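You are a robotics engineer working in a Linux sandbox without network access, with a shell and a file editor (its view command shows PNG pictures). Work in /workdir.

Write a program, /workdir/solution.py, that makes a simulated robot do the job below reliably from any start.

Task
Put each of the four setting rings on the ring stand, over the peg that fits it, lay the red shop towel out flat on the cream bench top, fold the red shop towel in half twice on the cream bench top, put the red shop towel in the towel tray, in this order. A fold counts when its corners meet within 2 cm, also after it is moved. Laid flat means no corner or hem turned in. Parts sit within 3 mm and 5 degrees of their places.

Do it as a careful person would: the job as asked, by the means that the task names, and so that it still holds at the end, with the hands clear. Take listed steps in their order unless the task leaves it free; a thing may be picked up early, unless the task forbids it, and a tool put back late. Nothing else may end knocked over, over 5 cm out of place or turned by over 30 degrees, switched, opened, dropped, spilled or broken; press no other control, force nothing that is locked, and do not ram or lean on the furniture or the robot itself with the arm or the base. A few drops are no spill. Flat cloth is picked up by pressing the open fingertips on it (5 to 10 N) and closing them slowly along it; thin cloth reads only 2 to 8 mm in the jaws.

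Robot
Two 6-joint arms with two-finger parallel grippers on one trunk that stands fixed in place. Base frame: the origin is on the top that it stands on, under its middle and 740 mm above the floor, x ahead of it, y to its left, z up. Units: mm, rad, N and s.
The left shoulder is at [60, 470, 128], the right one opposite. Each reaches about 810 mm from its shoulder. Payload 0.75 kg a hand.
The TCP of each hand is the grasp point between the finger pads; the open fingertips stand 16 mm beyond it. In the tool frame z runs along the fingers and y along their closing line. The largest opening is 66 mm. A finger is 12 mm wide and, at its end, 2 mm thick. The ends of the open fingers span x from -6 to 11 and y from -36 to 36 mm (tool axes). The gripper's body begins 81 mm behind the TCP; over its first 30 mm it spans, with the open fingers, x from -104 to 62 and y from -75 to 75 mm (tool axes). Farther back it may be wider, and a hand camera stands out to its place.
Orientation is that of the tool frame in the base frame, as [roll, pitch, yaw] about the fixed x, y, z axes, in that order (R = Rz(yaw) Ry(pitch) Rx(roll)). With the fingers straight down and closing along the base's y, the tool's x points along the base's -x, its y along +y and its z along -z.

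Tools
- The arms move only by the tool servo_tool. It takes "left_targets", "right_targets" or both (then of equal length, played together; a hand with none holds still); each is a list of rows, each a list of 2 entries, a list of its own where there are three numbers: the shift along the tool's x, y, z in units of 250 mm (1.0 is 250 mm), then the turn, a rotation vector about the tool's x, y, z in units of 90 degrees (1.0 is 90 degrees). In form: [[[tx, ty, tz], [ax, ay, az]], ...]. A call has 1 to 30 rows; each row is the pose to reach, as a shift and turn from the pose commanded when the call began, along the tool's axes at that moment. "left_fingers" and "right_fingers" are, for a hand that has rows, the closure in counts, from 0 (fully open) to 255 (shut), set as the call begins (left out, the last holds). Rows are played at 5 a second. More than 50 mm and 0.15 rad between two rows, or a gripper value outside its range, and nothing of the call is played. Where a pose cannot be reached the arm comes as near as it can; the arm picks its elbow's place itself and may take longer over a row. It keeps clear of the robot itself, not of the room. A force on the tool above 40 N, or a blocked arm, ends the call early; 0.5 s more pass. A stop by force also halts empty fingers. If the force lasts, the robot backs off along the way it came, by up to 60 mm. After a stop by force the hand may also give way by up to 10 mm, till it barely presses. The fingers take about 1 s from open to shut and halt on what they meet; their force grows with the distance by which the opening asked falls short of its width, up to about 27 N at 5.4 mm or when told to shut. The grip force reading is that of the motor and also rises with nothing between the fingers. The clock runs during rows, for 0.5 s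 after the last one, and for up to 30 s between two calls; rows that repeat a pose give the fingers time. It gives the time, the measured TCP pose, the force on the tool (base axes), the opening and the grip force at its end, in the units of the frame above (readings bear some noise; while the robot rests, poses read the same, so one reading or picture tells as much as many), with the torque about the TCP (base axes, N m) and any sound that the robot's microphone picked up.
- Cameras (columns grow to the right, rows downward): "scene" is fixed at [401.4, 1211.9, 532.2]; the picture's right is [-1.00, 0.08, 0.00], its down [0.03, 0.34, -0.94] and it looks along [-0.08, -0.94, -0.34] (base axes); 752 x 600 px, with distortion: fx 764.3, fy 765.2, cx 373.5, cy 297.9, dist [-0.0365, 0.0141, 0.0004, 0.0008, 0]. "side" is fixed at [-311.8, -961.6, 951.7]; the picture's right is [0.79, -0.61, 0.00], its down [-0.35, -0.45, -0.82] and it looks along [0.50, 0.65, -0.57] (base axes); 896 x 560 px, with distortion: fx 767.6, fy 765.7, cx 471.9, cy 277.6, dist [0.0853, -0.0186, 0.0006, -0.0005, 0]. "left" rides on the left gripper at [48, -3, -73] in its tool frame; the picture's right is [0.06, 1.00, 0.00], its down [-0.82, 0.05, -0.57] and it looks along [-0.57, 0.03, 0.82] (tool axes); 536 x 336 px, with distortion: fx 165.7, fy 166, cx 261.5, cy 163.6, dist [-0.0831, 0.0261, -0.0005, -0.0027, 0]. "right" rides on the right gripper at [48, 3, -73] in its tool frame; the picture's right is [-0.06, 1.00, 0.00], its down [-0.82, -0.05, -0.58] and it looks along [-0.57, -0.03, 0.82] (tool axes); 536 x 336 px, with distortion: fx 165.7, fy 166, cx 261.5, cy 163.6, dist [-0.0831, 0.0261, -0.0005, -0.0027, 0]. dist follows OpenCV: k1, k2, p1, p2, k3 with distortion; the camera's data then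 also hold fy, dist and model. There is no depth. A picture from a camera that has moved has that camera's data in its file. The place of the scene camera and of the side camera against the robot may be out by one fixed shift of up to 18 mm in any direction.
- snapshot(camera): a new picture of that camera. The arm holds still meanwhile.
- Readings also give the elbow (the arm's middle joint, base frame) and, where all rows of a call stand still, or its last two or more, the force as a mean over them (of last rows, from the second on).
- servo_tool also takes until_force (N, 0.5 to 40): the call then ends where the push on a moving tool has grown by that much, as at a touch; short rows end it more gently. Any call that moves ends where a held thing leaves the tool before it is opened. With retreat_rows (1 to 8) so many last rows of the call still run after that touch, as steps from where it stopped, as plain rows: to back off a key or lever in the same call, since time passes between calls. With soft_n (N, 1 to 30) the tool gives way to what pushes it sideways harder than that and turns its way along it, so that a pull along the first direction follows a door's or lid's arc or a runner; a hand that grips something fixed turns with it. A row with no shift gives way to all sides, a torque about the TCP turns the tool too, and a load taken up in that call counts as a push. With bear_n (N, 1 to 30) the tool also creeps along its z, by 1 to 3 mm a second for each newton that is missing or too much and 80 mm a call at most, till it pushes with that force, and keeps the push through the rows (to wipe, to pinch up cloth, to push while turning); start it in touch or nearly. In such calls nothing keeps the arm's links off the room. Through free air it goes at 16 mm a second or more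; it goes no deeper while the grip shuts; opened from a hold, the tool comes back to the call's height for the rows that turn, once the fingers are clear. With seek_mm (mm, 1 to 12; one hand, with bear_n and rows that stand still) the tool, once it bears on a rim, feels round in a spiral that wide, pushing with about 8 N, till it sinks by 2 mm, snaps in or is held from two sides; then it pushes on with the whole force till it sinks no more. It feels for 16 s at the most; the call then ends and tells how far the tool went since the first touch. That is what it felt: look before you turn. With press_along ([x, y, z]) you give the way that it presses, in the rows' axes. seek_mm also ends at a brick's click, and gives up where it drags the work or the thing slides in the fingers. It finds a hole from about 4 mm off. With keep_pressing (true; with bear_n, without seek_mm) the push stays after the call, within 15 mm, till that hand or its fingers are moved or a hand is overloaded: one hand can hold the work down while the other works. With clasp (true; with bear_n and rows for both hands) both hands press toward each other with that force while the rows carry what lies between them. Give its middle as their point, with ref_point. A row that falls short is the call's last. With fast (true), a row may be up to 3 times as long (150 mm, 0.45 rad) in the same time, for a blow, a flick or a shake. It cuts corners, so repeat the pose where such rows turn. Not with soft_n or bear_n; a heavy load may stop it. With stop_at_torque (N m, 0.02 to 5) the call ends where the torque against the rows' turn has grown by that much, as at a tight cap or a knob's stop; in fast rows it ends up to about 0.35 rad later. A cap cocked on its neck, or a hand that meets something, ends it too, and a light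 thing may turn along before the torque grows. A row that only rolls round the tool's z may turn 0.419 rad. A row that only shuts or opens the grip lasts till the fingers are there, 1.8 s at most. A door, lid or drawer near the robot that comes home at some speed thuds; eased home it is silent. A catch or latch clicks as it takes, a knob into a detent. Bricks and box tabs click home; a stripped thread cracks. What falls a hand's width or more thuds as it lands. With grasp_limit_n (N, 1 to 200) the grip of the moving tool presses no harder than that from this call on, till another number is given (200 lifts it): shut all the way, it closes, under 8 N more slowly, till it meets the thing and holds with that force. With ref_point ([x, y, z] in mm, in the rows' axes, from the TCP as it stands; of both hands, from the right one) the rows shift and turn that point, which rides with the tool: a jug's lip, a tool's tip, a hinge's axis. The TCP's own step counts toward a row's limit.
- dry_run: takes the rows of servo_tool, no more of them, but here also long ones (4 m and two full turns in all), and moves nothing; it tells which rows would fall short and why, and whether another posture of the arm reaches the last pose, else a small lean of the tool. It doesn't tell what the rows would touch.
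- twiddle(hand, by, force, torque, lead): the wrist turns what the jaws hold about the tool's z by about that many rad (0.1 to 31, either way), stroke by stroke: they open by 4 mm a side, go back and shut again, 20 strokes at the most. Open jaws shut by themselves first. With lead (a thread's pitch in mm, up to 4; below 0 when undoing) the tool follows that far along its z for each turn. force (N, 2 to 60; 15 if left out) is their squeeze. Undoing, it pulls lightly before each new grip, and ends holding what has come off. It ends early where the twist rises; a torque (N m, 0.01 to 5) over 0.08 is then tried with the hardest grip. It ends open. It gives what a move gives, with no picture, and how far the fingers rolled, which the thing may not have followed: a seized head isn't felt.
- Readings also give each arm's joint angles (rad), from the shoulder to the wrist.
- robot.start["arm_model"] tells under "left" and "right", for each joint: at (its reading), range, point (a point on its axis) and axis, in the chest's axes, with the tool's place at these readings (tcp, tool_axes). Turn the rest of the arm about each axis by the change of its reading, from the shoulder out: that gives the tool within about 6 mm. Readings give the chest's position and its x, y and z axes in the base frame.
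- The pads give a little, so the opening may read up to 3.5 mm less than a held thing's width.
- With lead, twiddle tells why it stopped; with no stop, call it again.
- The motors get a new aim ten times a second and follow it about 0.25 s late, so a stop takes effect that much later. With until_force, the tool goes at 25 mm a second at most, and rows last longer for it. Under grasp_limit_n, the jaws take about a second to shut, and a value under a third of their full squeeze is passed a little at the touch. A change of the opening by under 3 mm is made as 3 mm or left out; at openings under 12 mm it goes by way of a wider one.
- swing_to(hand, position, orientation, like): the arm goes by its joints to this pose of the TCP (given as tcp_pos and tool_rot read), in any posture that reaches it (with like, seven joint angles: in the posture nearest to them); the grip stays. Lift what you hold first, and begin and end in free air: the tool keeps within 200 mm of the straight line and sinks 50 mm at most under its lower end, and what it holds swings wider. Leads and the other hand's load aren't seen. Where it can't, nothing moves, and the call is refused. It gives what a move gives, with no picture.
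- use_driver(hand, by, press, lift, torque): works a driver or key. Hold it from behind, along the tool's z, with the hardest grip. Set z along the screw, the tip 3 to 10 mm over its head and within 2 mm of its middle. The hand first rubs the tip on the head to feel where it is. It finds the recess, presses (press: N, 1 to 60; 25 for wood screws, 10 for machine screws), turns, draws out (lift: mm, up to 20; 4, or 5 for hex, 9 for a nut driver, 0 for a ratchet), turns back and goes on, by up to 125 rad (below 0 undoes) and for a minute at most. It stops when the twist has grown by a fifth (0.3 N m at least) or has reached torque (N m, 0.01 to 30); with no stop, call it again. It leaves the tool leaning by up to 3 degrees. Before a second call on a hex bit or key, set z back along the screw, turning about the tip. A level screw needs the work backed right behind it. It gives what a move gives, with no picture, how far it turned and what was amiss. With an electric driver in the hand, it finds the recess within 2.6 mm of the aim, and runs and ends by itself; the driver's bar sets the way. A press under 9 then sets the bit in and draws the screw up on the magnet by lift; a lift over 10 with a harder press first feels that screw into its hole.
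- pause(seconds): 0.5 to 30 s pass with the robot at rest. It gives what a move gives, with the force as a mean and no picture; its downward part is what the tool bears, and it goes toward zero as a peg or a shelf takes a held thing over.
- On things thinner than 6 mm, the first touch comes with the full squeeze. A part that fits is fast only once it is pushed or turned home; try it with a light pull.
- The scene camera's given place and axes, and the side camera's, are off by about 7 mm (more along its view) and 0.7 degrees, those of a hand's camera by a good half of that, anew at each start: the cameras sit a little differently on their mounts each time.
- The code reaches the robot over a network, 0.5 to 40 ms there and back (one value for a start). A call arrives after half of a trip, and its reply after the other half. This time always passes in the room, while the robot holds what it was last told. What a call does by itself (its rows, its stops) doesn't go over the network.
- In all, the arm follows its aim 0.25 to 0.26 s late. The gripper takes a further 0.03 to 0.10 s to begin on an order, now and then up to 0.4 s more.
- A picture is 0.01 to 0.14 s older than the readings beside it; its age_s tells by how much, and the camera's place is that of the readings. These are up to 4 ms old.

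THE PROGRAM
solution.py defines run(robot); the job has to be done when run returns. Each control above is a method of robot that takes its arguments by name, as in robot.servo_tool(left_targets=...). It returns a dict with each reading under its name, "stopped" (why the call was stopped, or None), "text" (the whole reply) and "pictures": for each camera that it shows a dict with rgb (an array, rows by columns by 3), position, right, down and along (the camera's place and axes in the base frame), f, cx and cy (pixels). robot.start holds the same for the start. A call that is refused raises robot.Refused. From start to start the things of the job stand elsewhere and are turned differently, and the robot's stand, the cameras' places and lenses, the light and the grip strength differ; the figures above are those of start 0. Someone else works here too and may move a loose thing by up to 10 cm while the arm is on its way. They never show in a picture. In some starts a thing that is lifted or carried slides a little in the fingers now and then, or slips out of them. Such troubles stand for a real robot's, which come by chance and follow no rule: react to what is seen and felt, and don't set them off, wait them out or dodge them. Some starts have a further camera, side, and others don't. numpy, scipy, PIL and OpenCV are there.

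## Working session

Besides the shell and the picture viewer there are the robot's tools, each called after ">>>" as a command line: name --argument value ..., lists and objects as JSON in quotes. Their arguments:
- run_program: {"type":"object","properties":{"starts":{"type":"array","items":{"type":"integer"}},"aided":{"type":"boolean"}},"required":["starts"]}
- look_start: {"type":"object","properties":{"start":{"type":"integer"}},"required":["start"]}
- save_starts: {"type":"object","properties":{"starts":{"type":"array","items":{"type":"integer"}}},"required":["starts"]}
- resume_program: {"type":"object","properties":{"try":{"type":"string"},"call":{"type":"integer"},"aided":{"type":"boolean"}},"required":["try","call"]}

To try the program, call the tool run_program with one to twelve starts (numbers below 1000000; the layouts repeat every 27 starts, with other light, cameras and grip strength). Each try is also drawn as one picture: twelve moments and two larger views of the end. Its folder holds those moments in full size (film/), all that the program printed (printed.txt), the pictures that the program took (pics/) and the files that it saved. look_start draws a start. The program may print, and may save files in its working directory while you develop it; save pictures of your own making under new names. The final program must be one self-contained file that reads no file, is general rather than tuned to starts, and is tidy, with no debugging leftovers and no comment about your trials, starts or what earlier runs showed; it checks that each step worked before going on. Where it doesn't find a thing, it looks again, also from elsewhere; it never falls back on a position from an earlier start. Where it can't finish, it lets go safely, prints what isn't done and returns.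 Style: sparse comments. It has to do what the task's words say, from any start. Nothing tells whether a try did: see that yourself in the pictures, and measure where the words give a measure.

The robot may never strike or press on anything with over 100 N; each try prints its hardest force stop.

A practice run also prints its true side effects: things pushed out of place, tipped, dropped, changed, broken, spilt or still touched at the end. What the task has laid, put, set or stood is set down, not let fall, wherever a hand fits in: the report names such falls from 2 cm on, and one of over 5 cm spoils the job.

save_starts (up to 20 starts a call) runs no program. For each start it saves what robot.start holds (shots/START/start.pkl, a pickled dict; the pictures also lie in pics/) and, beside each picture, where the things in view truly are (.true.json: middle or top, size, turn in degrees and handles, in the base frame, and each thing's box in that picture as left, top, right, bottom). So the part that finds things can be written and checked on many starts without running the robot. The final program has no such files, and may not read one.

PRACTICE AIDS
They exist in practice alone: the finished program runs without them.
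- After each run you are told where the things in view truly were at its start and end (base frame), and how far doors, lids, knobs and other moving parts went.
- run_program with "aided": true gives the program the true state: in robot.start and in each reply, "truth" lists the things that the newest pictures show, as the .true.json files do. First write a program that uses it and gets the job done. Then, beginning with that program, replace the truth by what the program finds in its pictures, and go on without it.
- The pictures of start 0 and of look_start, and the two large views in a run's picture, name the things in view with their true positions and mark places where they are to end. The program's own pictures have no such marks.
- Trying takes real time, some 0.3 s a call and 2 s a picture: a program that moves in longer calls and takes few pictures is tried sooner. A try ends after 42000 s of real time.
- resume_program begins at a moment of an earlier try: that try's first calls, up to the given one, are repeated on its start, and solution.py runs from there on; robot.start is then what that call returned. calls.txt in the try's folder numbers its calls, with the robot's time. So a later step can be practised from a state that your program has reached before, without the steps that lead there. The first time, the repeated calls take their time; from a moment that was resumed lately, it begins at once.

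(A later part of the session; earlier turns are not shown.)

```bash
cd /workdir && sed -n 290,330p src/f_towel.py && cat dev/xlib.py && cat dev/go.sh dev/x_full.py dev/x_w2.py dev/x_k2.py
```

```text
                yield cost, hand, T, width, out

    def take(self, grips):
        """Pinch in the best of these ways; gives the hand and the way out of the cloth there."""
        grips = list(grips)
        if not grips:
            raise Trouble("the towel is out of reach")
        _, hand, T, width, out = min(grips, key=lambda grip: grip[0])
        if not self.held:
            self.park([OTHER[hand]])
        self.gather({hand: T}, width, 8, high=6)
        return hand, out

    def take_outermost(self, shape, attempt):
        tips = [shape.extreme(direction) for direction in compass(12)]
        return self.take((cost - 0.04 * norm(tip - shape.centre), *grip)
                         for tip in tips for h in HANDS for cost, *grip in self.tip_grips(h, shape, tip, attempt))

    def trail(self, hand, out):
        """Let the towel hang from one hand and draw it out along the bench, so that a corner comes last."""
        end = {hand: self.abreast(FAR, 90.0)[hand]}
        attitudes = self.hoist(end, AHEAD, swing(380) + [(0, 0)], -bearing(out))
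        dbg_snap('hang1')  #DBG
        self.fling(end, attitudes, AHEAD, swing(380))

    def unfurl(self, shape, attempt):
        """Hang the towel by two opposite corners and lay it down again, its hems trailing."""
        holder, out = self.take_outermost(shape, attempt)
        self.trail(holder, out)
        free = OTHER[holder]
        for attempt in range(4):
            shape = self.look(self.place + [60, 0], [free], 190, within=FAR - 130)
            try:
                self.take(self.tip_grips(free, shape, shape.extreme(-AHEAD), attempt, self.arms[holder].true[:2, 3]))
                break
            except Missed:
                if attempt == 3:
                    raise
        attitudes, _ = self.hoist_abreast(470.0, AHEAD, swing(230) + [(0, 0)])
        apart = self.stretch()
        dbg_snap('hang2')  #DBG
def load(robot,RUN):
    rig,x=restore(robot,Rig,Arm,RUN); world=World(rig.arms); world.__dict__.update(x['world'])
    T=Towel(rig,world); T.folds=x.get('folds'); T.rings=STATE['rings']=Rings(rig,world); T.rings.home=x.get('home')
    return T
run0=run
def run(robot):
    import traceback
    try: run0(robot)
    except Exception: dbg('CRASH',traceback.format_exc()); print('crash')
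def quick(robot):
    robot=dbg_begin(robot); rig=Rig(robot); world=World(rig.arms); rings,T=Rings(rig,world),Towel(rig,world)
    get_bearings(rig,world); dbg_keep(T,'aside',rings); return T
def cstate(shape):
    """for each true corner: its box corner, kind, inward displacement, z"""
    C=corners(); B=shape.box(); out=[]
    for c in C:
        b=B[norm(B-c[:2]).argmin()]; d=norm(b-c[:2])
        out.append((b,'B' if c[2]>3 and (d>11 or c[2]>9) else 'A' if d>13 else '.',int(d),int(c[2])))
    return out
def cstr(S): return ' '.join('%s%d/%d'%s[1:] for s in S)
def zoom(T,p,out,tag,turns=(0,)):
    h='left' if out[1]>0 else 'right'; arm=T.arms[h]; T.park([OTHER[h]])
    for lean,z,turn in [(-0.2,45,0)]+[(0.75,28,t) for t in turns]:
        for extra in (0,0.4,-0.4,0.8,-0.8,1.2,-1.2):
            hd=bearing(-out)+turn+extra; G=tip_pose(at(p-(25 if lean>0 else -25)*way(hd),z),attitude(hd,lean))
            if arm.reaches(G,595) and T.room(G,66)>6: break
        else: continue
        T.rig.travel({h:G},floor=90,widths={h:OPEN}); dbg_hand(tag,h,at(p,4),60,3)
    T.withdraw([h])
def report(T,centre,tag):
    s=T.look_closely(T.look(centre)); dbg('RESULT',tag,cstr(cstate(s)),s.blunt().round(),'area %.2f skew %.0f turn %.2f'%(s.area,s.skew(),bearing(s.side(AHEAD).out)),[int(x.length) for x in s.sides],[int(x.bow) for x in s.sides],'top',truth('red shop towel')['top_z']); return s
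def geometry(s,k):
    B=s.box(); b=B[norm(B-corners()[k,:2]).argmin()]; return b,unit(b-B.mean(0))
#!/bin/bash
cd /workdir/dev; cat xlib.py $1 > /tmp/x.py; python3 build.py /tmp/x.py; cd /tmp; python3 -c "import sys; sys.path.insert(0,'/workdir'); import solution"
_inspect=Towel.inspect
def _spy(s,c,f):
    if STATE['t']>LIMIT: raise Trouble('time')
    return _inspect(s,c,f)
Towel.inspect=_spy; LIMIT=1100
if 'start' in os.getcwd(): EAR=[48,75][VARIANT()%2]
def run0(robot):
    T=quick(robot); shape=T.search(); STATE['inset']=[22,42][VARIANT()//27%2]
    inspect=T.inspect
    def spy(c,f):
        s=inspect(c,f)
        if s.area>0.85: dbg('CORNERS',cstr(cstate(s)))
        if STATE['t']>640: raise Exception('time')
        return s
    T.inspect=spy
    while 1:
        try:
            shape=T.spread(shape); dbg_stage(T,'flat',shape)
            for k,f in enumerate((T.first_fold,T.second_fold)):
                shape=T.inspect(f(shape,0),k+1); dbg_stage(T,'step%d'%(k+1),shape)
                if not shape.is_folded(k+1): break
        except Trouble as e: dbg('TROUBLE',e); T.let_go(); shape=T.search()
def run0(robot):
    v=NEXT(); T=load(robot,v.pop('ck')); k=v.pop('k',None)
    s=report(T,corners()[:,:2].mean(0),'before')
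    for op in v['ops']:
        if isinstance(op,dict): NIP.update(op)
        elif op=='n': T.untuck(s,norm(s.box()-corners()[k,:2]).argmin()); dbg_snap('after'); s=report(T,corners()[:,:2].mean(0),'nipped')
        elif op=='s': T.square(s); s=report(T,s.centre,'squared'); dbg_keep(T,'sq')
        elif op in (1,2,3): s=T.inspect((T.first_fold,T.second_fold,T.stow)[op-1](s,0),op); dbg_stage(T,'step%d'%op,s)
```

```bash
cd /workdir && cat src/a_core.py
```

```text
"""Rings onto their pegs, then spread, fold and stow the shop towel."""
import itertools

import cv2
import numpy as np
from scipy.optimize import least_squares
from scipy.spatial.transform import Rotation

cv2.setNumThreads(1)

HANDS = ("left", "right")
JOINTS = [0, 1, 3, 4, 5, 6]
UP = np.array([0.0, 0.0, 1.0])
OPEN = 66.0
TIP = 16.0
CLEAR = 125.0


class Trouble(Exception):
    """A step did not work out."""


class Lost(Trouble):
    """A thing is not where it was."""


class Missed(Trouble):
    """The fingers shut on nothing."""


class Refusal(Trouble):
    """The robot would not make a move."""


# ---------------------------------------------------------------- geometry

def rot(v):
    return cv2.Rodrigues(np.asarray(v, float))[0]


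def rot_y(a):
    c, s = np.cos(a), np.sin(a)
    return np.array([[c, 0, s], [0, 1, 0], [-s, 0, c]])


def rot_z(a):
    c, s = np.cos(a), np.sin(a)
    return np.array([[c, -s, 0], [s, c, 0], [0, 0, 1]])


def turn_of(R):
    return Rotation.from_matrix(R).as_rotvec()


def pose(p, R):
    T = np.eye(4)
    T[:3, :3], T[:3, 3] = R, p
    return T


def invert(T):
    return pose(-T[:3, :3].T @ T[:3, 3], T[:3, :3].T)


def carry(T, points):
    return np.asarray(points, float) @ T[:3, :3].T + T[:3, 3]


def shifted(T, d):
    return pose(T[:3, 3] + d, T[:3, :3])


def blend(A, B, t):
    R = A[:3, :3] @ rot(t * turn_of(A[:3, :3].T @ B[:3, :3]))
    return pose(A[:3, 3] + t * (B[:3, 3] - A[:3, 3]), R)


def gap(A, B):
    """Distance and angle between two poses."""
    c = (np.sum(A[:3, :3] * B[:3, :3]) - 1) / 2
    return norm(A[:3, 3] - B[:3, 3]), np.arccos(np.clip(c, -1, 1))


def norm(v):
    return np.linalg.norm(v, axis=-1)


def unit(v):
    v = np.asarray(v, float)
    return v / np.maximum(norm(v), 1e-9)[..., None]


def way(a):
    return np.stack([np.cos(a), np.sin(a)], -1)


def bearing(v):
    return np.arctan2(v[..., 1], v[..., 0])


def wrap(a):
    return (a + np.pi) % (2 * np.pi) - np.pi


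def across(v):
    return np.stack([-v[..., 1], v[..., 0]], -1)


def at(xy, z):
    xy = np.asarray(xy, float)[..., :2]
    return np.concatenate([xy, np.broadcast_to(z, xy.shape[:-1])[..., None]], -1)


def frame(place):
    """The pose of a thing that stands at (x, y, turn)."""
    return pose(at(place, 0.0), rot_z(place[2]))


def compass(n):
    return way(np.arange(n) * 2 * np.pi / n)


def attitude(heading, lean=0.0, toward=None):
    """Fingers down, camera facing `heading`, fingers leaning by `lean` to `toward`."""
    toward = heading if toward is None else toward
    return rot_z(toward) @ rot_y(-lean) @ rot_z(heading - toward) @ np.diag([-1.0, 1.0, -1.0])


# ---------------------------------------------------------------- arms

class Arm:
    """Kinematics of one arm, its calibration and what it was last told."""

    def __init__(self, name, start):
        model = start["arm_model"][name]
        points = np.array(model["point"])[JOINTS]
        q = np.array(model["at"])[JOINTS]
        self.name = name
        self.limits = np.array(model["range"])[JOINTS]
        self.sign = np.sign(model["axis"][0][2])
        self.shoulder = points[1] + start["chest position"]
        self.upper = (rot_z(self.sign * q[0]) @ rot_y(q[1])).T @ (points[2] - points[1]) * [1, 0, 1]
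        self.fore = norm(points[4] - points[2])
        self.hand = norm(np.array(model["tcp"]) - points[4])
        self.rest = pose(self.shoulder * [1, 1, 0] + [260, 0, 280], attitude(0.0))
        self.offset = np.zeros(6)
        self.mount_given = None
        self.mount_error = np.eye(4)
        self.read(start)
        self.forget_command()

    def read(self, reply):
        R = Rotation.from_euler("xyz", reply[self.name + "_tool_rot"]).as_matrix()
        self.reading = pose(reply[self.name + "_tcp_pos"], R)
        self.q = self.joints(self.reading)
        self.force = np.array(reply.get(self.name + "_mean force", reply[self.name + "_contact_force"]))
        self.width = reply[self.name + "_gripper_width"]

    def forget_command(self):
        self.command = self.q - (self.play(self.q, 1) + self.play(self.q, -1)) / 2
        self.in_step = False

    def strayed(self):
        lag = self.q - self.command
        return np.any(lag < self.play(self.q, 1) - 0.06) or np.any(lag > self.play(self.q, -1) + 0.06)

    def tool(self, q):
        base = rot_z(self.sign * q[0])
        elbow = base @ rot_y(q[1] + q[2])
        R = elbow @ rot_z(self.sign * q[3]) @ rot_y(q[4]) @ rot_z(self.sign * q[5])
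        p = self.shoulder + base @ rot_y(q[1]) @ self.upper + elbow[:, 2] * self.fore + R[:, 2] * self.hand
        return pose(p, R)

    def joints(self, T):
        w = T[:3, 3] - self.hand * T[:3, 2] - self.shoulder
        a, b, d = norm(self.upper), self.fore, norm(w)
        crank = np.arctan2(self.upper[0], self.upper[2])
        bend = np.arccos(np.clip((d * d - a * a - b * b) / (2 * a * b), -1, 1))
        slope = np.arctan2(np.hypot(w[0], w[1]), w[2]) - np.arctan2(b * np.sin(bend), a + b * np.cos(bend))
        swing = np.arctan2(w[1], w[0])
        R = (rot_z(swing) @ rot_y(slope + bend)).T @ T[:3, :3]
        roll, pitch = np.arctan2(R[1, 2], R[0, 2]), np.arccos(np.clip(R[2, 2], -1, 1))
        spin = np.arctan2(R[2, 1], -R[2, 0])
        if abs(roll) > 2.0 and pitch < 0.8:
            roll, pitch, spin = wrap(roll + np.pi), -pitch, wrap(spin + np.pi)
        return np.array([self.sign * swing, slope - crank, bend + crank, self.sign * roll, pitch, self.sign * spin])

    def stretch(self, T):
        return norm(T[:3, 3] - self.hand * T[:3, 2] - self.shoulder)

    def reaches(self, T, stretch=586.0):
        if not 170 < self.stretch(T) < stretch:
            return False
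        q, margin = self.joints(T) - self.offset, np.array([0.1, 0.05, 0.1, 0.1, 0.08, 0.18])
        inside = np.all(q > self.limits[:, 0] + margin) and np.all(q < self.limits[:, 1] - margin)
        return bool(inside and q[4] > 0.15 and abs(q[3]) < 1.9)

    def can_follow(self, route):
        """Whether all poses are in reach, without a joint having to swing round between them."""
        q = np.array([self.joints(T) for T in route])
        return all(self.reaches(T, 600) for T in route[1:]) and np.abs(np.diff(q, axis=0)).max() < 2.0

    def play(self, q, direction):
        """How far each joint stays off its command after moving that way."""
        out = norm((rot_y(q[1]) @ self.upper + rot_y(q[1] + q[2])[:, 2] * self.fore)[:1])
        rising = np.array([-3.0, 2.0, -1.0, -3.0, -4.0, -4.0])
        falling = np.array([3.0, 0.085 * out, 16.0, 3.0, 4.0, 4.0])
        return np.where(np.asarray(direction) > 0, rising, falling) / 1000

    @property
    def true(self):
        return self.tool(self.q + self.offset)

    @property
    def mount(self):
        return self.mount_given @ self.mount_error

    def outward(self, p):
        return bearing(np.asarray(p, float)[:2] - self.shoulder[:2])

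    def span(self, p):
        return norm(np.asarray(p, float)[..., :2] - self.shoulder[:2])


class Rig:
    """Moves and pictures, all in calibrated poses."""

    def __init__(self, robot):
        self.robot = robot
        self.arms = {h: Arm(h, robot.start) for h in HANDS}
        self.stopped = None
        for h, arm in self.arms.items():
            arm.mount_given = invert(arm.reading) @ View(robot.start["pictures"][h]).T

    def call(self, tool, **arguments):
        try:
            reply = getattr(self.robot, tool)(**arguments)
        except self.robot.Refused as refusal:
            raise Refusal(str(refusal))
        for arm in self.arms.values():
            arm.read(reply)
        self.stopped = reply["stopped"]
        return reply

    def pause(self, seconds=0.5):
        self.call("pause", seconds=seconds)

    def look(self, hand):
        view = View(self.robot.snapshot(camera=hand)["pictures"][hand])
        view.arm = arm = self.arms[hand]
        view.q = arm.joints(view.T @ invert(arm.mount_given))
        view.width = arm.width
        view.place()
        dbg_view(view)  #DBG
        return view

    def send(self, paths, widths=None, **options):
        """Play joint commands as rows."""
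        rows = max(len(p) for p in paths.values())
        paths = {h: list(p) + [p[-1]] * (rows - len(p)) for h, p in paths.items()}
        for first in range(0, rows, 30):
            arguments = dict(options)
            for h, path in paths.items():
                arm = self.arms[h]
                back = invert(arm.tool(arm.command))
                steps = [back @ arm.tool(q) for q in path[first:first + 30]]
                arguments[h + "_targets"] = [
                    [(D[:3, 3] / 250).tolist(), (turn_of(D[:3, :3]) / (np.pi / 2)).tolist()] for D in steps]
                if widths and h in widths:
                    arguments[h + "_fingers"] = int(round(255 * (1 - np.clip(widths[h] / OPEN, 0, 1))))
            self.call("servo_tool", **arguments)
            for h, path in paths.items():
                self.arms[h].command = path[first:first + 30][-1]
                dbg_stray(self.arms[h], options)  #DBG
                if self.stopped or "bear_n" in options or self.arms[h].strayed():
                    self.arms[h].forget_command()
            if self.stopped:
                raise Trouble(self.stopped)

    def follow(self, paths, rest=1, **options):
        """Follow true joint paths, leading each joint by its play."""
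        commands = {}
        for h, path in paths.items():
            arm = self.arms[h]
            last, lag, commands[h] = arm.q, arm.q - arm.command, []
            for q in path:
                q = q - arm.offset
                step = q - last
                if np.abs(step).max() > 1.0:
                    raise Refusal("the wrist can't follow that way")
                room = np.minimum(4 * np.abs(step), 0.02)
                lag = lag + np.clip(arm.play(q, step) - lag, -room, room)
                commands[h].append(q - lag)
                last = q
            commands[h] += commands[h][-1:] * rest
        self.send(self.within_row_limits(commands, 3.1 if options.get("fast") else 1), **options)

    def within_row_limits(self, commands, pace=1):
        rows = max(len(p) for p in commands.values())
        paths = {h: [self.arms[h].command] + p + p[-1:] * (rows - len(p)) for h, p in commands.items()}
        out = {h: [] for h in paths}
        for k in range(rows):
            gaps = [gap(self.arms[h].tool(p[k]), self.arms[h].tool(p[k + 1])) for h, p in paths.items()]
            n = int(max(max(d / 47, a / 0.14) for d, a in gaps) / pace) + 1
            for h, p in paths.items():
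                out[h] += [p[k] + (p[k + 1] - p[k]) * (i + 1) / n for i in range(n)]
        return out

    def move(self, goals, step=30.0, **options):
        """Straight moves through one pose or a list of poses a hand, the hands in time."""
        goals = {h: [self.arms[h].true] + (g if isinstance(g, list) else [g]) for h, g in goals.items()}
        paths = {h: [] for h in goals}
        for k in range(len(next(iter(goals.values()))) - 1):
            gaps = [gap(g[k], g[k + 1]) for g in goals.values()]
            n = int(max(max(d / step, a / 0.11) for d, a in gaps)) + 1
            for h, g in goals.items():
                paths[h] += [self.arms[h].joints(blend(g[k], g[k + 1], (i + 1) / n)) for i in range(n)]
        self.follow(paths, **options)

    def travel(self, goals, floor=0.0, step=42.0, **options):
        """Go by the joints, rising to `floor` first and coming down from it last."""
        routes = {}
        for h, goal in goals.items():
            arm = self.arms[h]
            routes[h] = [arm.true, self.raised(arm, arm.true, floor), self.raised(arm, goal, floor), goal]
        if not all(self.arms[h].in_step for h in goals):
            self.move({h: r[1] for h, r in routes.items()})
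            for h in goals:
                self.get_in_step(h)
                routes[h][0] = routes[h][1] = self.arms[h].true
        paths = {h: [] for h in goals}
        for k in range(3):
            ends = {h: [self.arms[h].joints(T) for T in r[k:k + 2]] for h, r in routes.items()}
            size = max(max(gap(r[k], r[k + 1])[0] / step, np.abs(ends[h][1] - ends[h][0]).max() / 0.125)
                       for h, r in routes.items())
            n = int(np.ceil(size - 0.05))
            for h, (a, b) in ends.items():
                for i in range(n):
                    t = (i + 1) / n
                    on_line = self.arms[h].joints(blend(routes[h][k], routes[h][k + 1], t))
                    paths[h].append(a + (b - a) * t if k == 1 else on_line)
        if not next(iter(paths.values())):
            paths = {h: [self.arms[h].joints(goal)] for h, goal in goals.items()}
        self.follow(paths, **options)

    @staticmethod
    def raised(arm, T, z):
        """The pose lifted to height z, drawn toward the shoulder as far as reach demands."""
        if T[2, 3] >= z:
            return T
        T = pose(at(T[:3, 3], z), T[:3, :3])
        for _ in range(40):
            if arm.stretch(T) < 598:
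                break
            T = shifted(T, -5 * at(way(arm.outward(T[:3, 3])), 0))
        return T

    def get_in_step(self, hand, goal=None):
        """Rows count from the commanded pose, which only an absolute move makes known."""
        arm = self.arms[hand]
        if goal is None and arm.in_step:
            return
        q = arm.command
        if goal is not None:
            q = arm.joints(goal) - arm.offset
            q = q - arm.play(q, q - arm.q)
        T = arm.tool(q)
        try:
            self.call("swing_to", hand=hand, position=T[:3, 3].tolist(), like=np.insert(q, 2, 0.0).tolist(),
                      orientation=Rotation.from_matrix(T[:3, :3]).as_euler("xyz").tolist())
        except Refusal:
            dbg('swing refused')  #DBG
            return None if goal is None else self.move({hand: goal}, step=10)
        arm.command, arm.in_step = q, True
        if self.stopped:
            arm.forget_command()
            raise Trouble(self.stopped)

    def creep(self, hand, goals):
        """Go through close-set poses one call each, learning the joints' play on the way."""
        arm, joint, extra = self.arms[hand], np.arange(6), np.zeros((2, 6))
        for goal in goals:
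            q = arm.joints(goal) - arm.offset
            step = q - arm.q
            moving, side = np.abs(step) * [450, 450, 380, 200, 200, 60] > 0.25, (step > 0).astype(int)
            lag, expected = arm.q - arm.command, arm.play(q, step)
            command = np.where(moving, q - expected - extra[side, joint], arm.command)
            n = int(gap(arm.true, goal)[0] / 6) + 1
            first = arm.command + np.where(moving, lag - expected - extra[side, joint], 0) * 0.7
            rows = [first + (command - first) * (k + 1) / n for k in range(n)]
            self.send(self.within_row_limits({hand: rows + rows[-1:]}))
            extra[side, joint] = np.where(moving, arm.q - arm.command - expected, extra[side, joint])
            dbg('    creep', arm.true[:3, 3] - goal[:3, 3], np.degrees(gap(arm.true, goal)[1]), 'F', arm.force)  #DBG

    def grip(self, widths, rows=5, **options):
        self.send({h: [self.arms[h].command] * rows for h in widths}, widths, **options)

    def press(self, hand, force, rows=4, wiggle=0.0, twist=0.0):
        """Bear straight down, circling and twisting a little if asked."""
        arm = self.arms[hand]
        T, t = arm.tool(arm.command), np.linspace(0, 1, rows)
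        circle = way(5 * np.pi * t) * np.minimum(1, 3 * np.minimum(t, 1 - t))[:, None]
        path = [arm.joints(pose(T[:3, 3] + at(wiggle * d, 0), rot_z(twist * d[0]) @ T[:3, :3])) for d in circle]
        self.send({hand: path}, bear_n=force, press_along=(-T[2, :3]).tolist())

    def make_room(self, hand):
        """Send the other arm to its resting place."""
        for h, arm in self.arms.items():
            if h != hand and gap(arm.true, arm.rest)[0] > 40:
                self.travel({h: arm.rest}, floor=CLEAR, rest=0)


# ---------------------------------------------------------------- pictures

class View:
    """One picture with its camera."""

    def __init__(self, picture):
        self.rgb = np.ascontiguousarray(picture["rgb"])
        self.K = np.array([[picture["f"], 0, picture["cx"]],
                           [0, picture.get("fy", picture["f"]), picture["cy"]], [0, 0, 1.0]])
        self.dist = np.array(picture.get("dist", np.zeros(5)), float)
        u, _, v = np.linalg.svd(np.array([picture["right"], picture["down"], picture["along"]], float).T)
        self.T = pose(picture["position"], u @ v)
        self.arm = self.q = self.width = self.tool = self.bench = None

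    def place(self):
        self.tool = self.arm.tool(self.q + self.arm.offset)
        self.T = self.tool @ self.arm.mount

    @property
    def eye(self):
        return self.T[:3, 3]

    def project(self, points):
        c = (np.asarray(points, np.float32) - self.eye.astype(np.float32)) @ self.T[:3, :3].astype(np.float32)
        z = np.maximum(c[..., 2], 1e-3)
        x, y = c[..., 0] / z, c[..., 1] / z
        lost = (x * x + y * y > 6) | (z < 1)
        x, y = np.where(lost, 0, x), np.where(lost, 0, y)
        r = x * x + y * y
        k1, k2, p1, p2, k3 = self.dist.tolist()
        g = 1 + r * (k1 + r * (k2 + r * k3))
        u = (x * g + 2 * p1 * x * y + p2 * (r + 2 * x * x)) * float(self.K[0, 0]) + float(self.K[0, 2])
        v = (y * g + p1 * (r + 2 * y * y) + 2 * p2 * x * y) * float(self.K[1, 1]) + float(self.K[1, 2])
        return np.stack([np.where(lost, -999, u), np.where(lost, -999, v)], -1)

    def rays(self, pixels):
        pixels = np.asarray(pixels, float)
        n = cv2.undistortPointsIter(pixels.reshape(-1, 1, 2), self.K, self.dist, None, None, (3, 20, 1e-6))
        return at(n.reshape(pixels.shape), 1.0) @ self.T[:3, :3].T

    def hit(self, pixels, z=0.0):
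        d = self.rays(pixels)
        return self.eye + d * ((z - self.eye[2]) / np.minimum(d[..., 2], -1e-3))[..., None]

    def sample(self, image, points, outside=0):
        uv = self.project(points)
        flat = uv if uv.ndim == 3 else uv.reshape(1, -1, 2)
        out = cv2.remap(image, flat, None, cv2.INTER_LINEAR, borderValue=(outside,) * 4)
        return out.reshape(uv.shape[:-1] + image.shape[2:])

    def grain(self, points):
        """Size on the bench of one pixel, in mm."""
        depth = np.abs((points - self.eye) @ self.T[:3, 2])
        return depth / self.K[0, 0] * np.sqrt(depth / self.eye[2])

    def tones(self, blur=0.7):
        """Log brightness, redness and blueness against the bench's own colour."""
        log = np.log(cv2.GaussianBlur(self.rgb.astype(np.float32), (0, 0), blur) + 6)
        tone = np.stack([log.mean(2), log[..., 0] - log[..., 1], log[..., 2] - log[..., 1]], -1)
        if self.bench is None:
            t = tone[::4, ::4].reshape(-1, 3)
            h, w = tone.shape[:2]
            p = self.hit(np.stack(np.meshgrid(np.arange(0, w, 4), np.arange(0, h, 4)), -1).reshape(-1, 2))
            pale = (np.abs(t[:, 1]) < 0.25) & (np.abs(t[:, 2] + 0.15) < 0.35) & (t[:, 0] > np.log(60))
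            near = pale & (p[:, 0] > 0) & (p[:, 0] < 660) & (np.abs(p[:, 1]) < 530)
            chosen = t[near] if near.sum() > 100 else t[pale] if pale.any() else t
            self.bench = np.median(chosen, 0)
        return tone - self.bench

    def unhidden(self, blur=0.7):
        """The tones, unknown where the robot hides the scene."""
        tone = self.tones(blur)
        light, red, blue = np.moveaxis(self.tones(1.3), -1, 0)
        dark = (np.abs(red) < 0.2) & (np.abs(blue) < 0.35) & ((light < -1.25) | (light < -0.6) & (blue > 0.045))
        labels = cv2.connectedComponents(dark.astype(np.uint8))[1]
        rim = np.unique(np.r_[labels[0], labels[-1], labels[:, 0], labels[:, -1]])
        tone[grow(grow(np.isin(labels, rim[rim > 0]), 6), -3)] = np.nan
        return tone

    def cover(self, points):
        """Mask of the hull of some points in the picture."""
        hull = cv2.convexHull(np.round(self.project(points)).astype(np.int32).reshape(-1, 2))
        return cv2.fillConvexPoly(np.zeros(self.rgb.shape[:2], np.uint8), hull, 1) > 0


class Grid:
    """A regular raster over the bench; rows run along x and columns along y."""

    def __init__(self, low, high, cell):
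        self.low, self.cell = np.array(low, float), cell
        axes = [np.arange(a, b, cell, dtype=np.float32) for a, b in zip(low, high)]
        self.xy = np.stack(np.meshgrid(*axes, indexing="ij"), -1)
        self.shape = self.xy.shape[:2]

    def points(self, z=0.0):
        return at(self.xy, z).astype(np.float32)

    def place(self, index):
        return self.low + np.asarray(index, float) * self.cell

    def value(self, image, xy, outside=0):
        index = ((np.asarray(xy)[..., 1::-1] - self.low[::-1]) / self.cell).astype(np.float32)
        flat = index if index.ndim == 3 else index.reshape(1, -1, 2)
        out = cv2.remap(np.asarray(image, np.float32), flat, None, cv2.INTER_LINEAR, borderValue=(outside,) * 4)
        return out.reshape(index.shape[:-1] + image.shape[2:])

    def polygon(self, corners):
        mask = np.zeros(self.shape, np.uint8)
        index = (np.asarray(corners)[:, 1::-1] - self.low[::-1]) / self.cell
        return cv2.fillPoly(mask, [np.round(index * 16).astype(np.int32)], 1, shift=4) > 0


def blur(image, sigma):
    return cv2.GaussianBlur(np.asarray(image, np.float32), (0, 0), sigma)


def grow(mask, radius):
    """Dilate, or erode for a negative radius."""
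    disc = cv2.getStructuringElement(cv2.MORPH_ELLIPSE, (2 * abs(radius) + 1,) * 2)
    return (cv2.dilate if radius > 0 else cv2.erode)(mask.astype(np.uint8), disc) > 0


def largest(mask):
    n, labels, stats, _ = cv2.connectedComponentsWithStats(mask.astype(np.uint8))
    return labels == 1 + np.argmax(stats[1:, cv2.CC_STAT_AREA]) if n > 1 else mask
```

```bash
cd /workdir && ls dev && cat dev/build.py && cat dev/dbg.py 2>/dev/null | head -220; cat dev/ed.py
```

```text
__pycache__
bad.py
batch.py
build.py
chain.py
chain2.py
cz.py
dbg.py
dec.py
ed.py
f1.py
f1b.py
fake.py
fit.py
fit2.py
fr.py
go.sh
k1.py
last.sh
lay.py
layouts.py
lays.py
lib.py
mont.py
off.py
pinches.py
play.py
play2.py
raw.py
res.sh
see.sh
seq.py
sfm.py
shear.py
sol.py
t1.py
t10.py
t11.py
t12.py
t13.py
t2.py
t3.py
t4.py
t5.py
t6.py
t7.py
t8.py
t9.py
trace.py
trans.py
trans2.py
unf.py
vis.py
x_c1.py
x_c10.py
x_c11.py
x_c12.py
x_c2.py
x_c3.py
x_c4.py
x_c5.py
x_c6.py
x_c7.py
x_c8.py
x_c9.py
x_cal.py
x_e1.py
x_e10.py
x_e2.py
x_e3.py
x_e4.py
x_e5.py
x_e6.py
x_e7.py
x_e8.py
x_e9.py
x_f1.py
x_f2.py
x_f3.py
x_f4.py
x_f5.py
x_f6.py
x_full.py
x_k1.py
x_k2.py
x_q.py
x_r1.py
x_r2.py
x_set.py
x_t1.py
x_tmp.py
x_w1.py
x_w2.py
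xlib.py
xlib_old.py
zoom.py
import sys,glob,re
final='--final' in sys.argv
extra=[a for a in sys.argv[1:] if not a.startswith('--')]
src=''.join(open(f).read() for f in sorted(glob.glob('/workdir/src/[a-y]_*.py')))
if final:
    src=''.join(l for l in src.splitlines(True) if '#DBG' not in l)
    src=src.rstrip()+'\n'
else:
    src=src.replace('import itertools\n',"import sys; sys.path.insert(0,'/workdir/dev')\nfrom dbg import *\nimport itertools\n",1)
    open('/workdir/dev/sol.py','w').write(src)
    for e in extra: src+='\n'+open(e).read()
open('/workdir/solution.py','w').write(src)
import sys, os, pickle, time, cv2, numpy as np
np.set_printoptions(precision=2,suppress=True,linewidth=220)
STATE={'t0':0,'robot':None,'n':0,'truth':None,'t':0,'views':0}
def _f(a):
    if isinstance(a,(float,np.floating)): return '%.2f'%a
    return str(a)
def dbg(*a):
    with open('log.txt','a') as f: print('[%d %.0fs]'%(STATE['n'],STATE['t']),*[_f(x) for x in a],file=f)
def truth(name=None):
    T=STATE.setdefault('things',{})
    return T if name is None else T.get(name)
def _note(r):
    if 'time' in r: STATE['t0']=STATE['t']; STATE['t']=r['time']
    for t in r.get('truth') or []:
        STATE.setdefault('things',{})[t['name']+('_top' if 'top' in t else '')]=t
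class Spy:
    def __init__(s,robot): s.r=robot; s.start=robot.start; s.Refused=robot.Refused; _note(robot.start); STATE['robot']=s
    def __getattr__(s,n):
        def f(**k):
            r=getattr(s.r,n)(**k); STATE['n']+=1; _note(r); STATE['last']=r; _text(n,r); return r
        return f
def dbg_view(v):
    v.call=STATE['n']; v.truth=dict(truth())
    d=dict(call=v.call,hand=v.arm.name,q=v.q,T=v.T,tool=v.tool,K=v.K,dist=v.dist,width=v.width,truth=v.truth,t=STATE['t'],png=cv2.imencode('.png',v.rgb[...,::-1])[1])
    with open('views.pkl','ab') as f: pickle.dump(d,f)
def save(name,obj): pickle.dump(obj,open(name+'.pkl','wb'))
def show(name,img):
    img=np.asarray(img)
    if img.dtype!=np.uint8: img=np.clip(img*255,0,255).astype(np.uint8)
    cv2.imwrite('%04d_%s.png'%(STATE['n'],name),img[...,::-1] if img.ndim==3 else img)
def snap(*cams):
    for c in cams: STATE['robot'].snapshot(camera=c)
def checkpoint(rig,**extra):
    d=dict(arms={h:dict(a.__dict__) for h,a in rig.arms.items()},n=STATE['n'],things=STATE.get('things'),extra=extra)
    save('ck_%d'%STATE['n'],d); save('ck_last',d); dbg('checkpoint',STATE['n'],time.strftime('%H:%M:%S'))
def restore(robot,Rig,Arm,path):
    import glob
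    d=pickle.load(open('/workdir/runs/'+path+'.pkl','rb'))
    STATE['things']=d['things'] or {}
    robot=Spy(robot); STATE['n']=d['n']
    rig=Rig.__new__(Rig); rig.robot=robot; rig.stopped=None; rig.arms={}
    for h,x in d['arms'].items(): a=Arm.__new__(Arm); a.__dict__.update(x); rig.arms[h]=a
    return rig,d['extra']
def towel():
    t=truth('red shop towel'); return {k:t[k] for k in t if k not in('name','box')}
def corners():
    t=truth('red shop towel'); return np.array(t['own_corners']) if t else np.zeros((4,3))
def dbg_shape(s,tone):
    if STATE.get('robot') is None: return
    C=corners(); t=truth('red shop towel') or {}
    dbg('shape area %.2f'%s.area,'len',[int(x.length) for x in s.sides],'bow',[int(x.bow) for x in s.sides],'corners',s.corners.round().astype(int).tolist(),'| true',C.astype(int).tolist(),t.get('lies_open'),t.get('top_z'))
    im=np.clip(np.exp(tone[...,:1]+np.stack([tone[...,1]*2-tone[...,2],-tone[...,1]-tone[...,2],tone[...,2]*2-tone[...,1]],-1)/3)*190,0,255).astype(np.uint8)
    im=np.ascontiguousarray(im); px=lambda p: tuple(np.round((np.array(p)[1::-1]-s.grid.low[::-1])/s.grid.cell).astype(int).tolist())
    for c in s.corners: cv2.circle(im,px(c),3,(0,0,255),1)
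    for c in C: cv2.circle(im,px(c),2,(0,255,0),-1)
    j,i=px(s.centre); im=cv2.copyMakeBorder(im,170,170,170,170,0)[i:i+340,j:j+340]
    show('shape',im[::-1,::-1])
def dbg_pinch(what,rig,poses):
    for h,T in poses.items():
        a=rig.arms[h]; tip=lambda T:T[:3,3]+16*T[:3,2]; d=tip(a.true)-tip(T)
        dbg(' ',what,h,'at',tip(T)[:2].round(),'err',d.round(1),'closing %.1f'%(d@T[:3,1]),'lean %.2f'%np.arccos(-T[2,2]),'F',a.force[2],'w',a.width)
def dbg_keep(t,what):
    checkpoint(t.rig,world=t.world.__dict__,place=t.place,what=what)
def dbg_snap(what):
    r=STATE['robot'].snapshot(camera='scene'); p=r['pictures']['scene']
    show(what,np.ascontiguousarray(p['rgb'][30:430,176:576])); dbg('  '+what,corners().astype(int).tolist())
def VARIANT():
    return int(os.getcwd().split('start')[-1])

def _text(n,r):
    import re
    L=[l for l in r.get('text','').splitlines() if l.strip() and not re.match(r'(time|left_\w+|right_\w+|chest \w+|left_joint angles|right_joint angles|left_mean force|right_mean force|truth)\b',l)]
    if L and n!='snapshot':
        with open('text.txt','a') as f: print('[%d]'%STATE['n'],n,' | '.join(L)[:500],file=f)

def dbg_stray(a,options):
    if 'bear_n' not in options and a.strayed(): dbg('STRAYED',a.name,((a.q-a.command)*1000).round(),'q',a.q,'F',a.force)
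def dbg_snap(what,cam='scene'):
    r=STATE['robot'].snapshot(camera=cam); p=r['pictures'][cam]
    im=p['rgb'][30:430,176:576] if cam=='scene' else p['rgb'][60:460,300:700]
    show(what,np.ascontiguousarray(im)); dbg('  '+what,corners().astype(int).tolist())
def MINE():
    return os.getcwd().split('/')[-1]
def dbg_snap(what,cam='scene'):
    if cam not in STATE['robot'].start['pictures']: cam='scene'
    r=STATE['robot'].snapshot(camera=cam); p=r['pictures'][cam]
    if cam=='scene': im=p['rgb'][30:430,176:576]
    else:
        c=corners().mean(0)-p['position']; z=c@p['along']; u=int(p['cx']+p['f']*(c@p['right'])/z); v=int(p['cy']+p['f']*(c@p['down'])/z)-20
        im=cv2.resize(cv2.copyMakeBorder(p['rgb'],100,100,100,100,0)[v:v+200,u:u+200],None,fx=2,fy=2,interpolation=cv2.INTER_CUBIC)
    show(what,np.ascontiguousarray(im)); dbg('  '+what,corners().astype(int).tolist())
def NEXT():
    L=open('/tmp/queue.txt').read().splitlines(); open('/tmp/queue.txt','w').write('\n'.join(L[1:])+'\n'); dbg('VARIANT',L[0]); return eval('dict(%s)'%L[0])
def dbg_begin(robot):
    dbg('begin',time.strftime('%H:%M:%S')); return Spy(robot)
def dbg_keep(t,what,rings=None):
    if rings is not None: STATE['rings']=rings
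    r=STATE.get('rings')
    dbg('KEEP',what); checkpoint(t.rig,world=t.world.__dict__,folds=t.folds,what=what,home=None if r is None else r.home)
def dbg_stage(T,what,shape):
    C=corners(); D=np.linalg.norm(C[:,None]-C[None],axis=-1); L,a,b=shape.measure()
    dbg('STAGE',what,'near',np.sort(D,1)[:,1].round().astype(int).tolist(),'max %.0f'%D.max(),'open',(truth('red shop towel') or {}).get('lies_open'),'| seen',L.round().astype(int).tolist(),'lacks %.0f strays %.0f area %.3f'%(a,b,shape.area),'|',C.astype(int).tolist()); dbg_keep(T,what)
def dbg_end(world,rings,undone):
    dbg('END',undone,None if rings.home is None else world.stand-rings.home,time.strftime('%H:%M:%S'))
def dbg_hand(what,cam,point,half=60,k=3):
    r=STATE['robot'].snapshot(camera=cam); p=r['pictures'][cam]; c=np.array(point,float)-p['position']; c=np.array([c@p['right'],c@p['down'],c@p['along']])
    u,v=cv2.projectPoints(c[None],np.zeros(3),np.zeros(3),np.array([[p['f'],0,p['cx']],[0,p['f'],p['cy']],[0,0,1.]]),np.array(p['dist']))[0][0,0].clip(0,[535,335]).astype(int)
    show(what,cv2.resize(cv2.copyMakeBorder(p['rgb'],half,half,half,half,0)[v:v+2*half,u:u+2*half],None,fx=k,fy=k,interpolation=cv2.INTER_CUBIC)); dbg('  '+what,corners().astype(int).tolist())
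def cstate(shape):
    C=corners(); B=shape.box(); out=[]
    for c in C:
        b=B[np.linalg.norm(B-c[:2],axis=1).argmin()]; d=np.linalg.norm(b-c[:2])
        out.append((b,'B' if c[2]>3 and (d>11 or c[2]>9) else 'A' if d>13 else '.',int(d),int(c[2])))
    return out
def cstr(S): return ' '.join('%s%d/%d'%s[1:] for s in S)
def dbg_blunt(shape):
    b=shape.blunt(); dbg('CORNERS',*['%s%d/%d'%s[1:]+'/%.0f'%b[np.linalg.norm(shape.corners-s[0],axis=1).argmin()] for s in cstate(shape)])
def sub(p,pairs):
    s=open(p).read()
    for a,b in pairs:
        assert s.count(a)==1,(s.count(a),a); s=s.replace(a,b)
    open(p,'w').write(s)
def cut(p,a,b,new):
    s=open(p).read(); i=s.index(a); j=s.index(b,i); open(p,'w').write(s[:i]+new+s[j:])
A,E,F='src/a_core.py','src/e_shape.py','src/f_towel.py'
```

```bash
cd /workdir && sed -n 275,292p src/f_towel.py; grep -n "def put_back" -B62 -A22 src/d_rings.py; cat dev/seq.py dev/fr.py
```

```text
        self.withdraw(HANDS)

    # ---- spreading

    def tip_grips(self, hand, shape, tip, attempt, toward=None):
        """Ways to pinch the hem beside a tip; after two misses, with one finger on the bench."""
        for turn, (extra, ear) in itertools.product((1, -1), enumerate((EAR, EAR + 22, EAR + 52))):
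            width = 44 + 10 * (attempt % 2)
            depth, spot, out = shape.beside(tip, turn, ear + width / 2 - 22, width)
            if attempt < 2:
                cost, T = self.single_pinch(hand, spot, bearing(out), width, (0.0, 0.25, -0.25))
            else:
                cost, T = self.single_pinch(hand, spot + 6 * out, bearing(across(out)), width, (0.0, 0.4, -0.4))
            cost += 1.5 * extra + 0.2 * max(9 - depth, 0) + (0 if toward is None else 0.015 * norm(spot - toward))
            if T is not None:
                yield cost, hand, T, width, out

    def take(self, grips):
272-
273-    # ---- making room on the bench
274-
275-    def drag(self, i, shift):
276-        """Slide the stand by one of its rings."""
277-        rig, top, shift = self.rig, self.seat_of(i) + 4 * UP, at(shift, 0)
278-        cost, T, arm = min(((*self.best_grip(arm, top, i, lean, True, shift), arm)
279-                            for arm in rig.arms.values() for lean in LEANS), key=lambda grip: grip[0])
280-        if T is None:
281-            raise Trouble("can't get hold of the ring stand")
282-        rig.make_room(arm.name)
283-        rig.travel({arm.name: rig.raised(arm, T, T[2, 3] + 45)}, floor=CLEAR, widths={arm.name: 2 * OUTER[i] + 14}, rest=0)
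284-        rig.creep(arm.name, [shifted(T, z * UP) for z in (28, 16, 6, 0)])
285-        first = arm.true[:2, 3]
286-        try:
287-            rig.grip({arm.name: 0})
288-            dbg('drag', RINGS[i], arm.name, shift, 'cost', cost, 'width', arm.width)  #DBG
289-            if abs(arm.width - 2 * OUTER[i]) < 5:
290-                rig.move({arm.name: shifted(T, shift)}, step=12, rest=2)
291-                dbg('  dragged', arm.true[:3, 3] - T[:3, 3] - shift, arm.force)  #DBG
292-        finally:
293-            self.world.stand = self.world.stand + at(arm.true[:2, 3] - first, 0)
294-            rig.grip({arm.name: 2 * OUTER[i] + 14}, rows=3)
295-            rig.move({arm.name: rig.raised(arm, arm.true, arm.true[2, 3] + 35)}, step=8, rest=0)
296-
297-    def way_out(self, area, half):
298-        """The shortest clear slide that takes the stand off an area."""
299-        world, shifts = self.world, Grid((-200, -100), (420, 520), 20.0).xy.reshape(-1, 2)
300-        rim = at(box_outline(np.zeros(3), world.stand, STAND_HALF, 0.0, BLUE)[0][::3], 5.0)
301-        swept = rim + at(shifts, 0)[:, None, None] * np.linspace(0, 1, 9)[:, None, None]
302-        room = world.gap(swept, ["stand"] + [("peg", i) for i in range(4)])
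303-        cost = norm(shifts) + 10 * np.maximum(-box_gap(swept[:, -1], area, half, 500).min(1), 0)
304-        cost += 0.04 * norm(shifts) * np.maximum(20 - room, 0).sum(2).mean(1)
305-        cost += 2 * np.maximum(np.minimum(room[:, 0].min(), 45) - room[:, -1].min(1), 0)
306-        span = np.min([arm.span(pegs_of(world.stand)[2] + shifts) for arm in self.rig.arms.values()], 0)
307-        cost += 1e4 * ~world.on_bench(swept[:, -1], 10).all(1) + 3 * np.maximum(span - max(590, span[norm(shifts).argmin()]), 0)
308-        return shifts[cost.argmin()]
309-
310-    def slide_stand(self, next_slide):
311-        """Slide the stand and look at it again until `next_slide` is content."""
312-        for _ in range(6):
313-            try:
314-                self.check_stand()
315-                i, shift = next_slide()
316-                if norm(shift) < 12:
317-                    return True
318-                self.drag(i, shift)
319-            except Lost:
320-                look_around(self.rig, self.world)
321-            except Trouble as trouble:
322-                dbg('TROUBLE', trouble)  #DBG
323-                self.rig.pause()
324-        return False
325-
326-    def move_aside(self, area, half):
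327-        def next_slide():
328-            return 2, self.way_out(area, half) * self.way_out(area, half - 20).any()
329-
330-        self.home = self.world.stand
331-        if next_slide()[1].any():
332-            self.slide_stand(next_slide)
333-
334:    def put_back(self):
335-        def next_slide():
336-            off = pegs_of(self.home) - pegs_of(self.world.stand)
337-            return (2, off[2]) if norm(off[2]) > 12 else (0, off[0] * (norm(off[0]) > 20))
338-
339-        if self.home is not None:
340-            self.world.heap = None
341-            if not self.slide_stand(next_slide):
342-                raise Trouble("the ring stand isn't back in its place")
343-
344-
import sys,re,glob,numpy as np
for d in sorted(glob.glob('runs/%s_*'%sys.argv[1]),key=lambda d:int(d.split('start')[1])):
    if len(sys.argv)>2 and d.split('start')[1] not in sys.argv[2:]: continue
    o=[]; order=range(4)
    for l in open(d+'/log.txt').read().splitlines():
        n=l.split()[0][1:] if l.strip() else ''
        if ' hang1 ' in l: o.append('| U'+n)
        elif ' hang3 ' in l: o.append('| L'+n); order=np.argsort(np.array(eval(l.split('hang3')[1]))[:,2]); o.append('t%d%d'%tuple(sorted(order[:2])))
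        elif 'shape area' in l:
            a=l.split()[4][-3:] if l.split()[4][0]=='0' else '1.0'
            if o and re.fullmatch(r'\.\d\d|1\.0',o[-1]) and abs(float(o[-1])-float(a))<0.05: o.pop()
            o.append(a)
        elif 'CORNERS' in l: o.append('('+' '.join(x if x[0]!='.' else '.'+''.join(x.split('/')[2:]) for x in l.split()[3:])+')')
        elif 'TROUBLE' in l: o.append('!'+l.split('TROUBLE')[1][1:22].replace("the fingers didn't ca",'miss'))
        elif 'STAGE' in l: o.append('FLAT' if 'flat' in l else '| %s@%s %s'%(l.split()[3].upper(),n,re.search(r'near (\[.*?\])',l)[1].replace(' ','')))
        elif 'OP ' in l: o.append('| '+l.split('OP ')[1]+'@'+n)
        elif 'END' in l or 'FAILED' in l or 'Error' in l: o.append(l[:90])
    print(d[5:],' '.join(o))
"""fold report: corners in stack order (bottom..top), relative to their mean"""
import sys,re,glob,numpy as np
D=sorted(glob.glob('runs/*')); D=D[int(sys.argv[1]):] if sys.argv[1][0]=='-' else [d for d in D if d[5:8] in sys.argv[1:]]
I=lambda v:str(np.round(v).astype(int).tolist()).replace(' ','')
for d in D:
    w=[]; o=None; out=''
    for l in open(d+'/log.txt').read().splitlines():
        n=l.split()[0][1:] if l.strip() else ''
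        if 'VARIANT' in l: print(l.split('ops=')[-1])
        if 'shape area' in l: P=np.array(eval(re.search(r'true (\[\[.*\]\])',l)[1]),float)
        if ' shut ' in l and 'err' in l: w=(w+[l.split()[-1][:-1]])[-2:]
        if 'TROUBLE' in l and o is not None or 'Error' in l or 'Trouble:' in l or 'Refusal:' in l: print('   ',l[:100])
        if ' hang4 ' in l:
            k=np.argsort(P[:,1]); (rn,rf),(ln,lf)=[sorted(j,key=lambda k:P[k,0]) for j in (k[:2],k[2:])]; o=[rn,rf,lf,ln]; H=np.array(eval(l.split('hang4')[1]))
            sk=(np.linalg.norm((P[lf]-P[rn])[:2])-np.linalg.norm((P[rf]-P[ln])[:2]))/2**.5
            out='%s %s F1 skew %.0f z%s w %s hang dz %s'%(d[5:],n,sk,I(P[o,2]),'/'.join(w),I([H[lf,2]-H[ln,2],H[rf,2]-H[rn,2]]))
        elif ' hang5 ' in l and o: H=np.array(eval(l.split('hang5')[1]))[o]; out='   %s F2 w %s hang %s flare %s'%(n,'/'.join(w),I(H[:,2].mean()-H[:,2]),I(H[:,1]-H[:,1].mean()))
        elif ' pinched ' in l: out='   %s ST w %s'%(n,w[-1])
        elif ' hang' in l: o=None
        if 'STAGE step' in l and o and out:
            C=P[o]; seen='| seen'+l.split('seen')[1].split('area')[0]
            if 'F1' in out: print(out,'->',I((C[2]-C[3])[:2]),I((C[1]-C[0])[:2]),seen)
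            else: print(out,'-> x',I(C[:,0]-C[:,0].mean()),'y',I(C[:,1]-C[:,1].mean()),'z',I(C[:,2]),'MAX %.0f/%.0f'%(np.linalg.norm(C[:,None,:2]-C[:,:2],axis=-1).max(),np.linalg.norm(C[:,None]-C,axis=-1).max()),seen)
            out=''
```

```bash
cd /workdir && python3 dev/fr.py 070 071 076 077 078 | cut -c1-200 | grep -v "F1" | head -70
```

```text
   237 F2 w 6.9/4.0 hang [4,8,-2,-8] flare [-14,-1,0,14] -> x [-8,-2,9,1] y [-11,6,4,1] z [1,1,3,6] MAX 23/23 | seen [161, 154, 152, 164] lacks 12 strays 10 
   220 F2 w 3.3/4.6 hang [-7,15,11,-19] flare [-12,-16,12,16] -> x [-17,14,27,-23] y [-17,15,14,-13] z [1,2,14,1] MAX 57/58 | seen [173, 196, 159, 148] lacks 37 strays 308 
    [329 559s] TROUBLE stopped in row 14 (left hand): the held thing left the tool; the commanded pose i
   277 F2 w 7.4/5.5 hang [-3,9,1,-7] flare [-16,-8,17,6] -> x [-2,5,10,-14] y [-7,8,8,-9] z [1,4,12,1] MAX 29/31 | seen [166, 171, 154, 157] lacks 21 strays 20 
   214 F2 w 9.9/4.0 hang [4,4,0,-8] flare [-14,4,7,3] -> x [-2,-2,6,-2] y [-7,4,4,0] z [1,5,13,9] MAX 13/18 | seen [155, 157, 151, 162] lacks 9 strays 7 
   340 F2 w 3.8/6.6 hang [-5,9,15,-19] flare [-20,-10,14,16] -> x [-37,50,10,-23] y [-19,-14,30,2] z [1,14,1,6] MAX 87/88 | seen [191, 165, 130, 175] lacks 35 strays 308 
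   241 F2 w 2.9/3.9 hang [6,9,-7,-7] flare [-10,-7,-7,24] -> x [-8,-8,26,-9] y [-9,1,1,8] z [2,3,1,19] MAX 36/40 | seen [143, 157, 156, 161] lacks 12 strays 27 
   373 F2 w 8.7/3.8 hang [2,7,1,-9] flare [-22,6,12,4] -> x [-6,2,7,-4] y [-14,8,6,-1] z [1,6,14,7] MAX 24/27 | seen [161, 165, 155, 151] lacks 9 strays 8 
   389 ST w 1.7 -> x [-4,1,9,-5] y [-8,10,6,-8] z [5,11,22,10] MAX 20/26 | seen [159, 177, 153, 161] lacks 10 strays 17 
   404 F2 w 7.6/7.3 hang [5,5,4,-14] flare [-8,-1,4,6] -> x [-2,6,8,-11] y [-7,2,10,-4] z [1,1,2,1] MAX 24/24 | seen [164, 170, 161, 147] lacks 19 strays 18 
   548 F2 w 4.3/7.6 hang [8,8,6,-23] flare [-14,-8,12,11] -> x [-8,12,4,-7] y [-6,7,8,-9] z [4,4,4,6] MAX 25/25 | seen [170, 154, 140, 170] lacks 17 strays 18 
    [555 934s] TROUBLE stopped (right hand): the held thing left the tool; the commanded pose is now the
   455 F2 w 8.7/3.7 hang [-3,5,3,-6] flare [-12,-14,13,12] -> x [-6,2,6,-2] y [-12,4,8,-1] z [1,1,2,4] MAX 23/23 | seen [155, 154, 152, 161] lacks 17 strays 16 
   558 F2 w 11.2/4.0 hang [-2,11,-1,-8] flare [-36,-4,17,22] -> x [14,-9,-1,-4] y [-31,4,16,12] z [1,3,4,8] MAX 49/49 | seen [152, 150, 152, 165] lacks 9 strays 8 
   574 ST w 3.7 -> x [-5,-4,5,5] y [-8,-2,6,4] z [5,12,15,18] MAX 16/20 | seen [160, 157, 159, 156] lacks 6 strays 4 
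   509 F2 w 3.3/4.8 hang [-11,15,16,-19] flare [-4,-30,27,7] -> x [-20,22,46,-48] y [-5,-26,41,-9] z [1,1,1,1] MAX 106/106 | seen [195, 218, 156, 153] lacks 52 strays 308 
    [426 670s] TROUBLE the fingers didn't catch the towel
   624 F2 w 4.7/8.6 hang [0,10,15,-25] flare [5,-11,3,2] -> x [-16,28,22,-34] y [-9,9,21,-21] z [5,1,1,1] MAX 69/69 | seen [190, 176, 156, 162] lacks 27 strays 308 
   434 F2 w 5.2/6.4 hang [4,10,6,-20] flare [-24,-10,6,28] -> x [-12,26,3,-17] y [-24,-6,23,6] z [1,1,4,7] MAX 49/49 | seen [166, 154, 152, 170] lacks 20 strays 22 
['n','s',dict(more=50,light=2),'n','s','s']
    <run_path>.Trouble: a corner of the towel is out of reach
[dict(W1=34,t1=0.9,b1=8,t2=1.1,tf=0.7,Wn=36),1,2,3]
    <run_path>.Trouble: stopped in row 8 (right hand): the held thing left the tool; the commanded pose 
[dict(W1=34,t1=0.0,b1=-8,t2=0.7,tf=0.0,Wn=36),1,2,3]
   268 F2 w 3.6/5.1 hang [0,9,3,-13] flare [-8,-6,6,10] -> x [-3,-6,6,4] y [-12,3,8,1] z [1,1,5,7] MAX 22/22 | seen [165, 152, 147, 167] lacks 9 strays 5 
   285 ST w 6.0 -> x [-3,-6,5,4] y [-9,4,5,-1] z [5,6,11,12] MAX 16/17 | seen [162, 167, 154, 160] lacks 8 strays 4 
```

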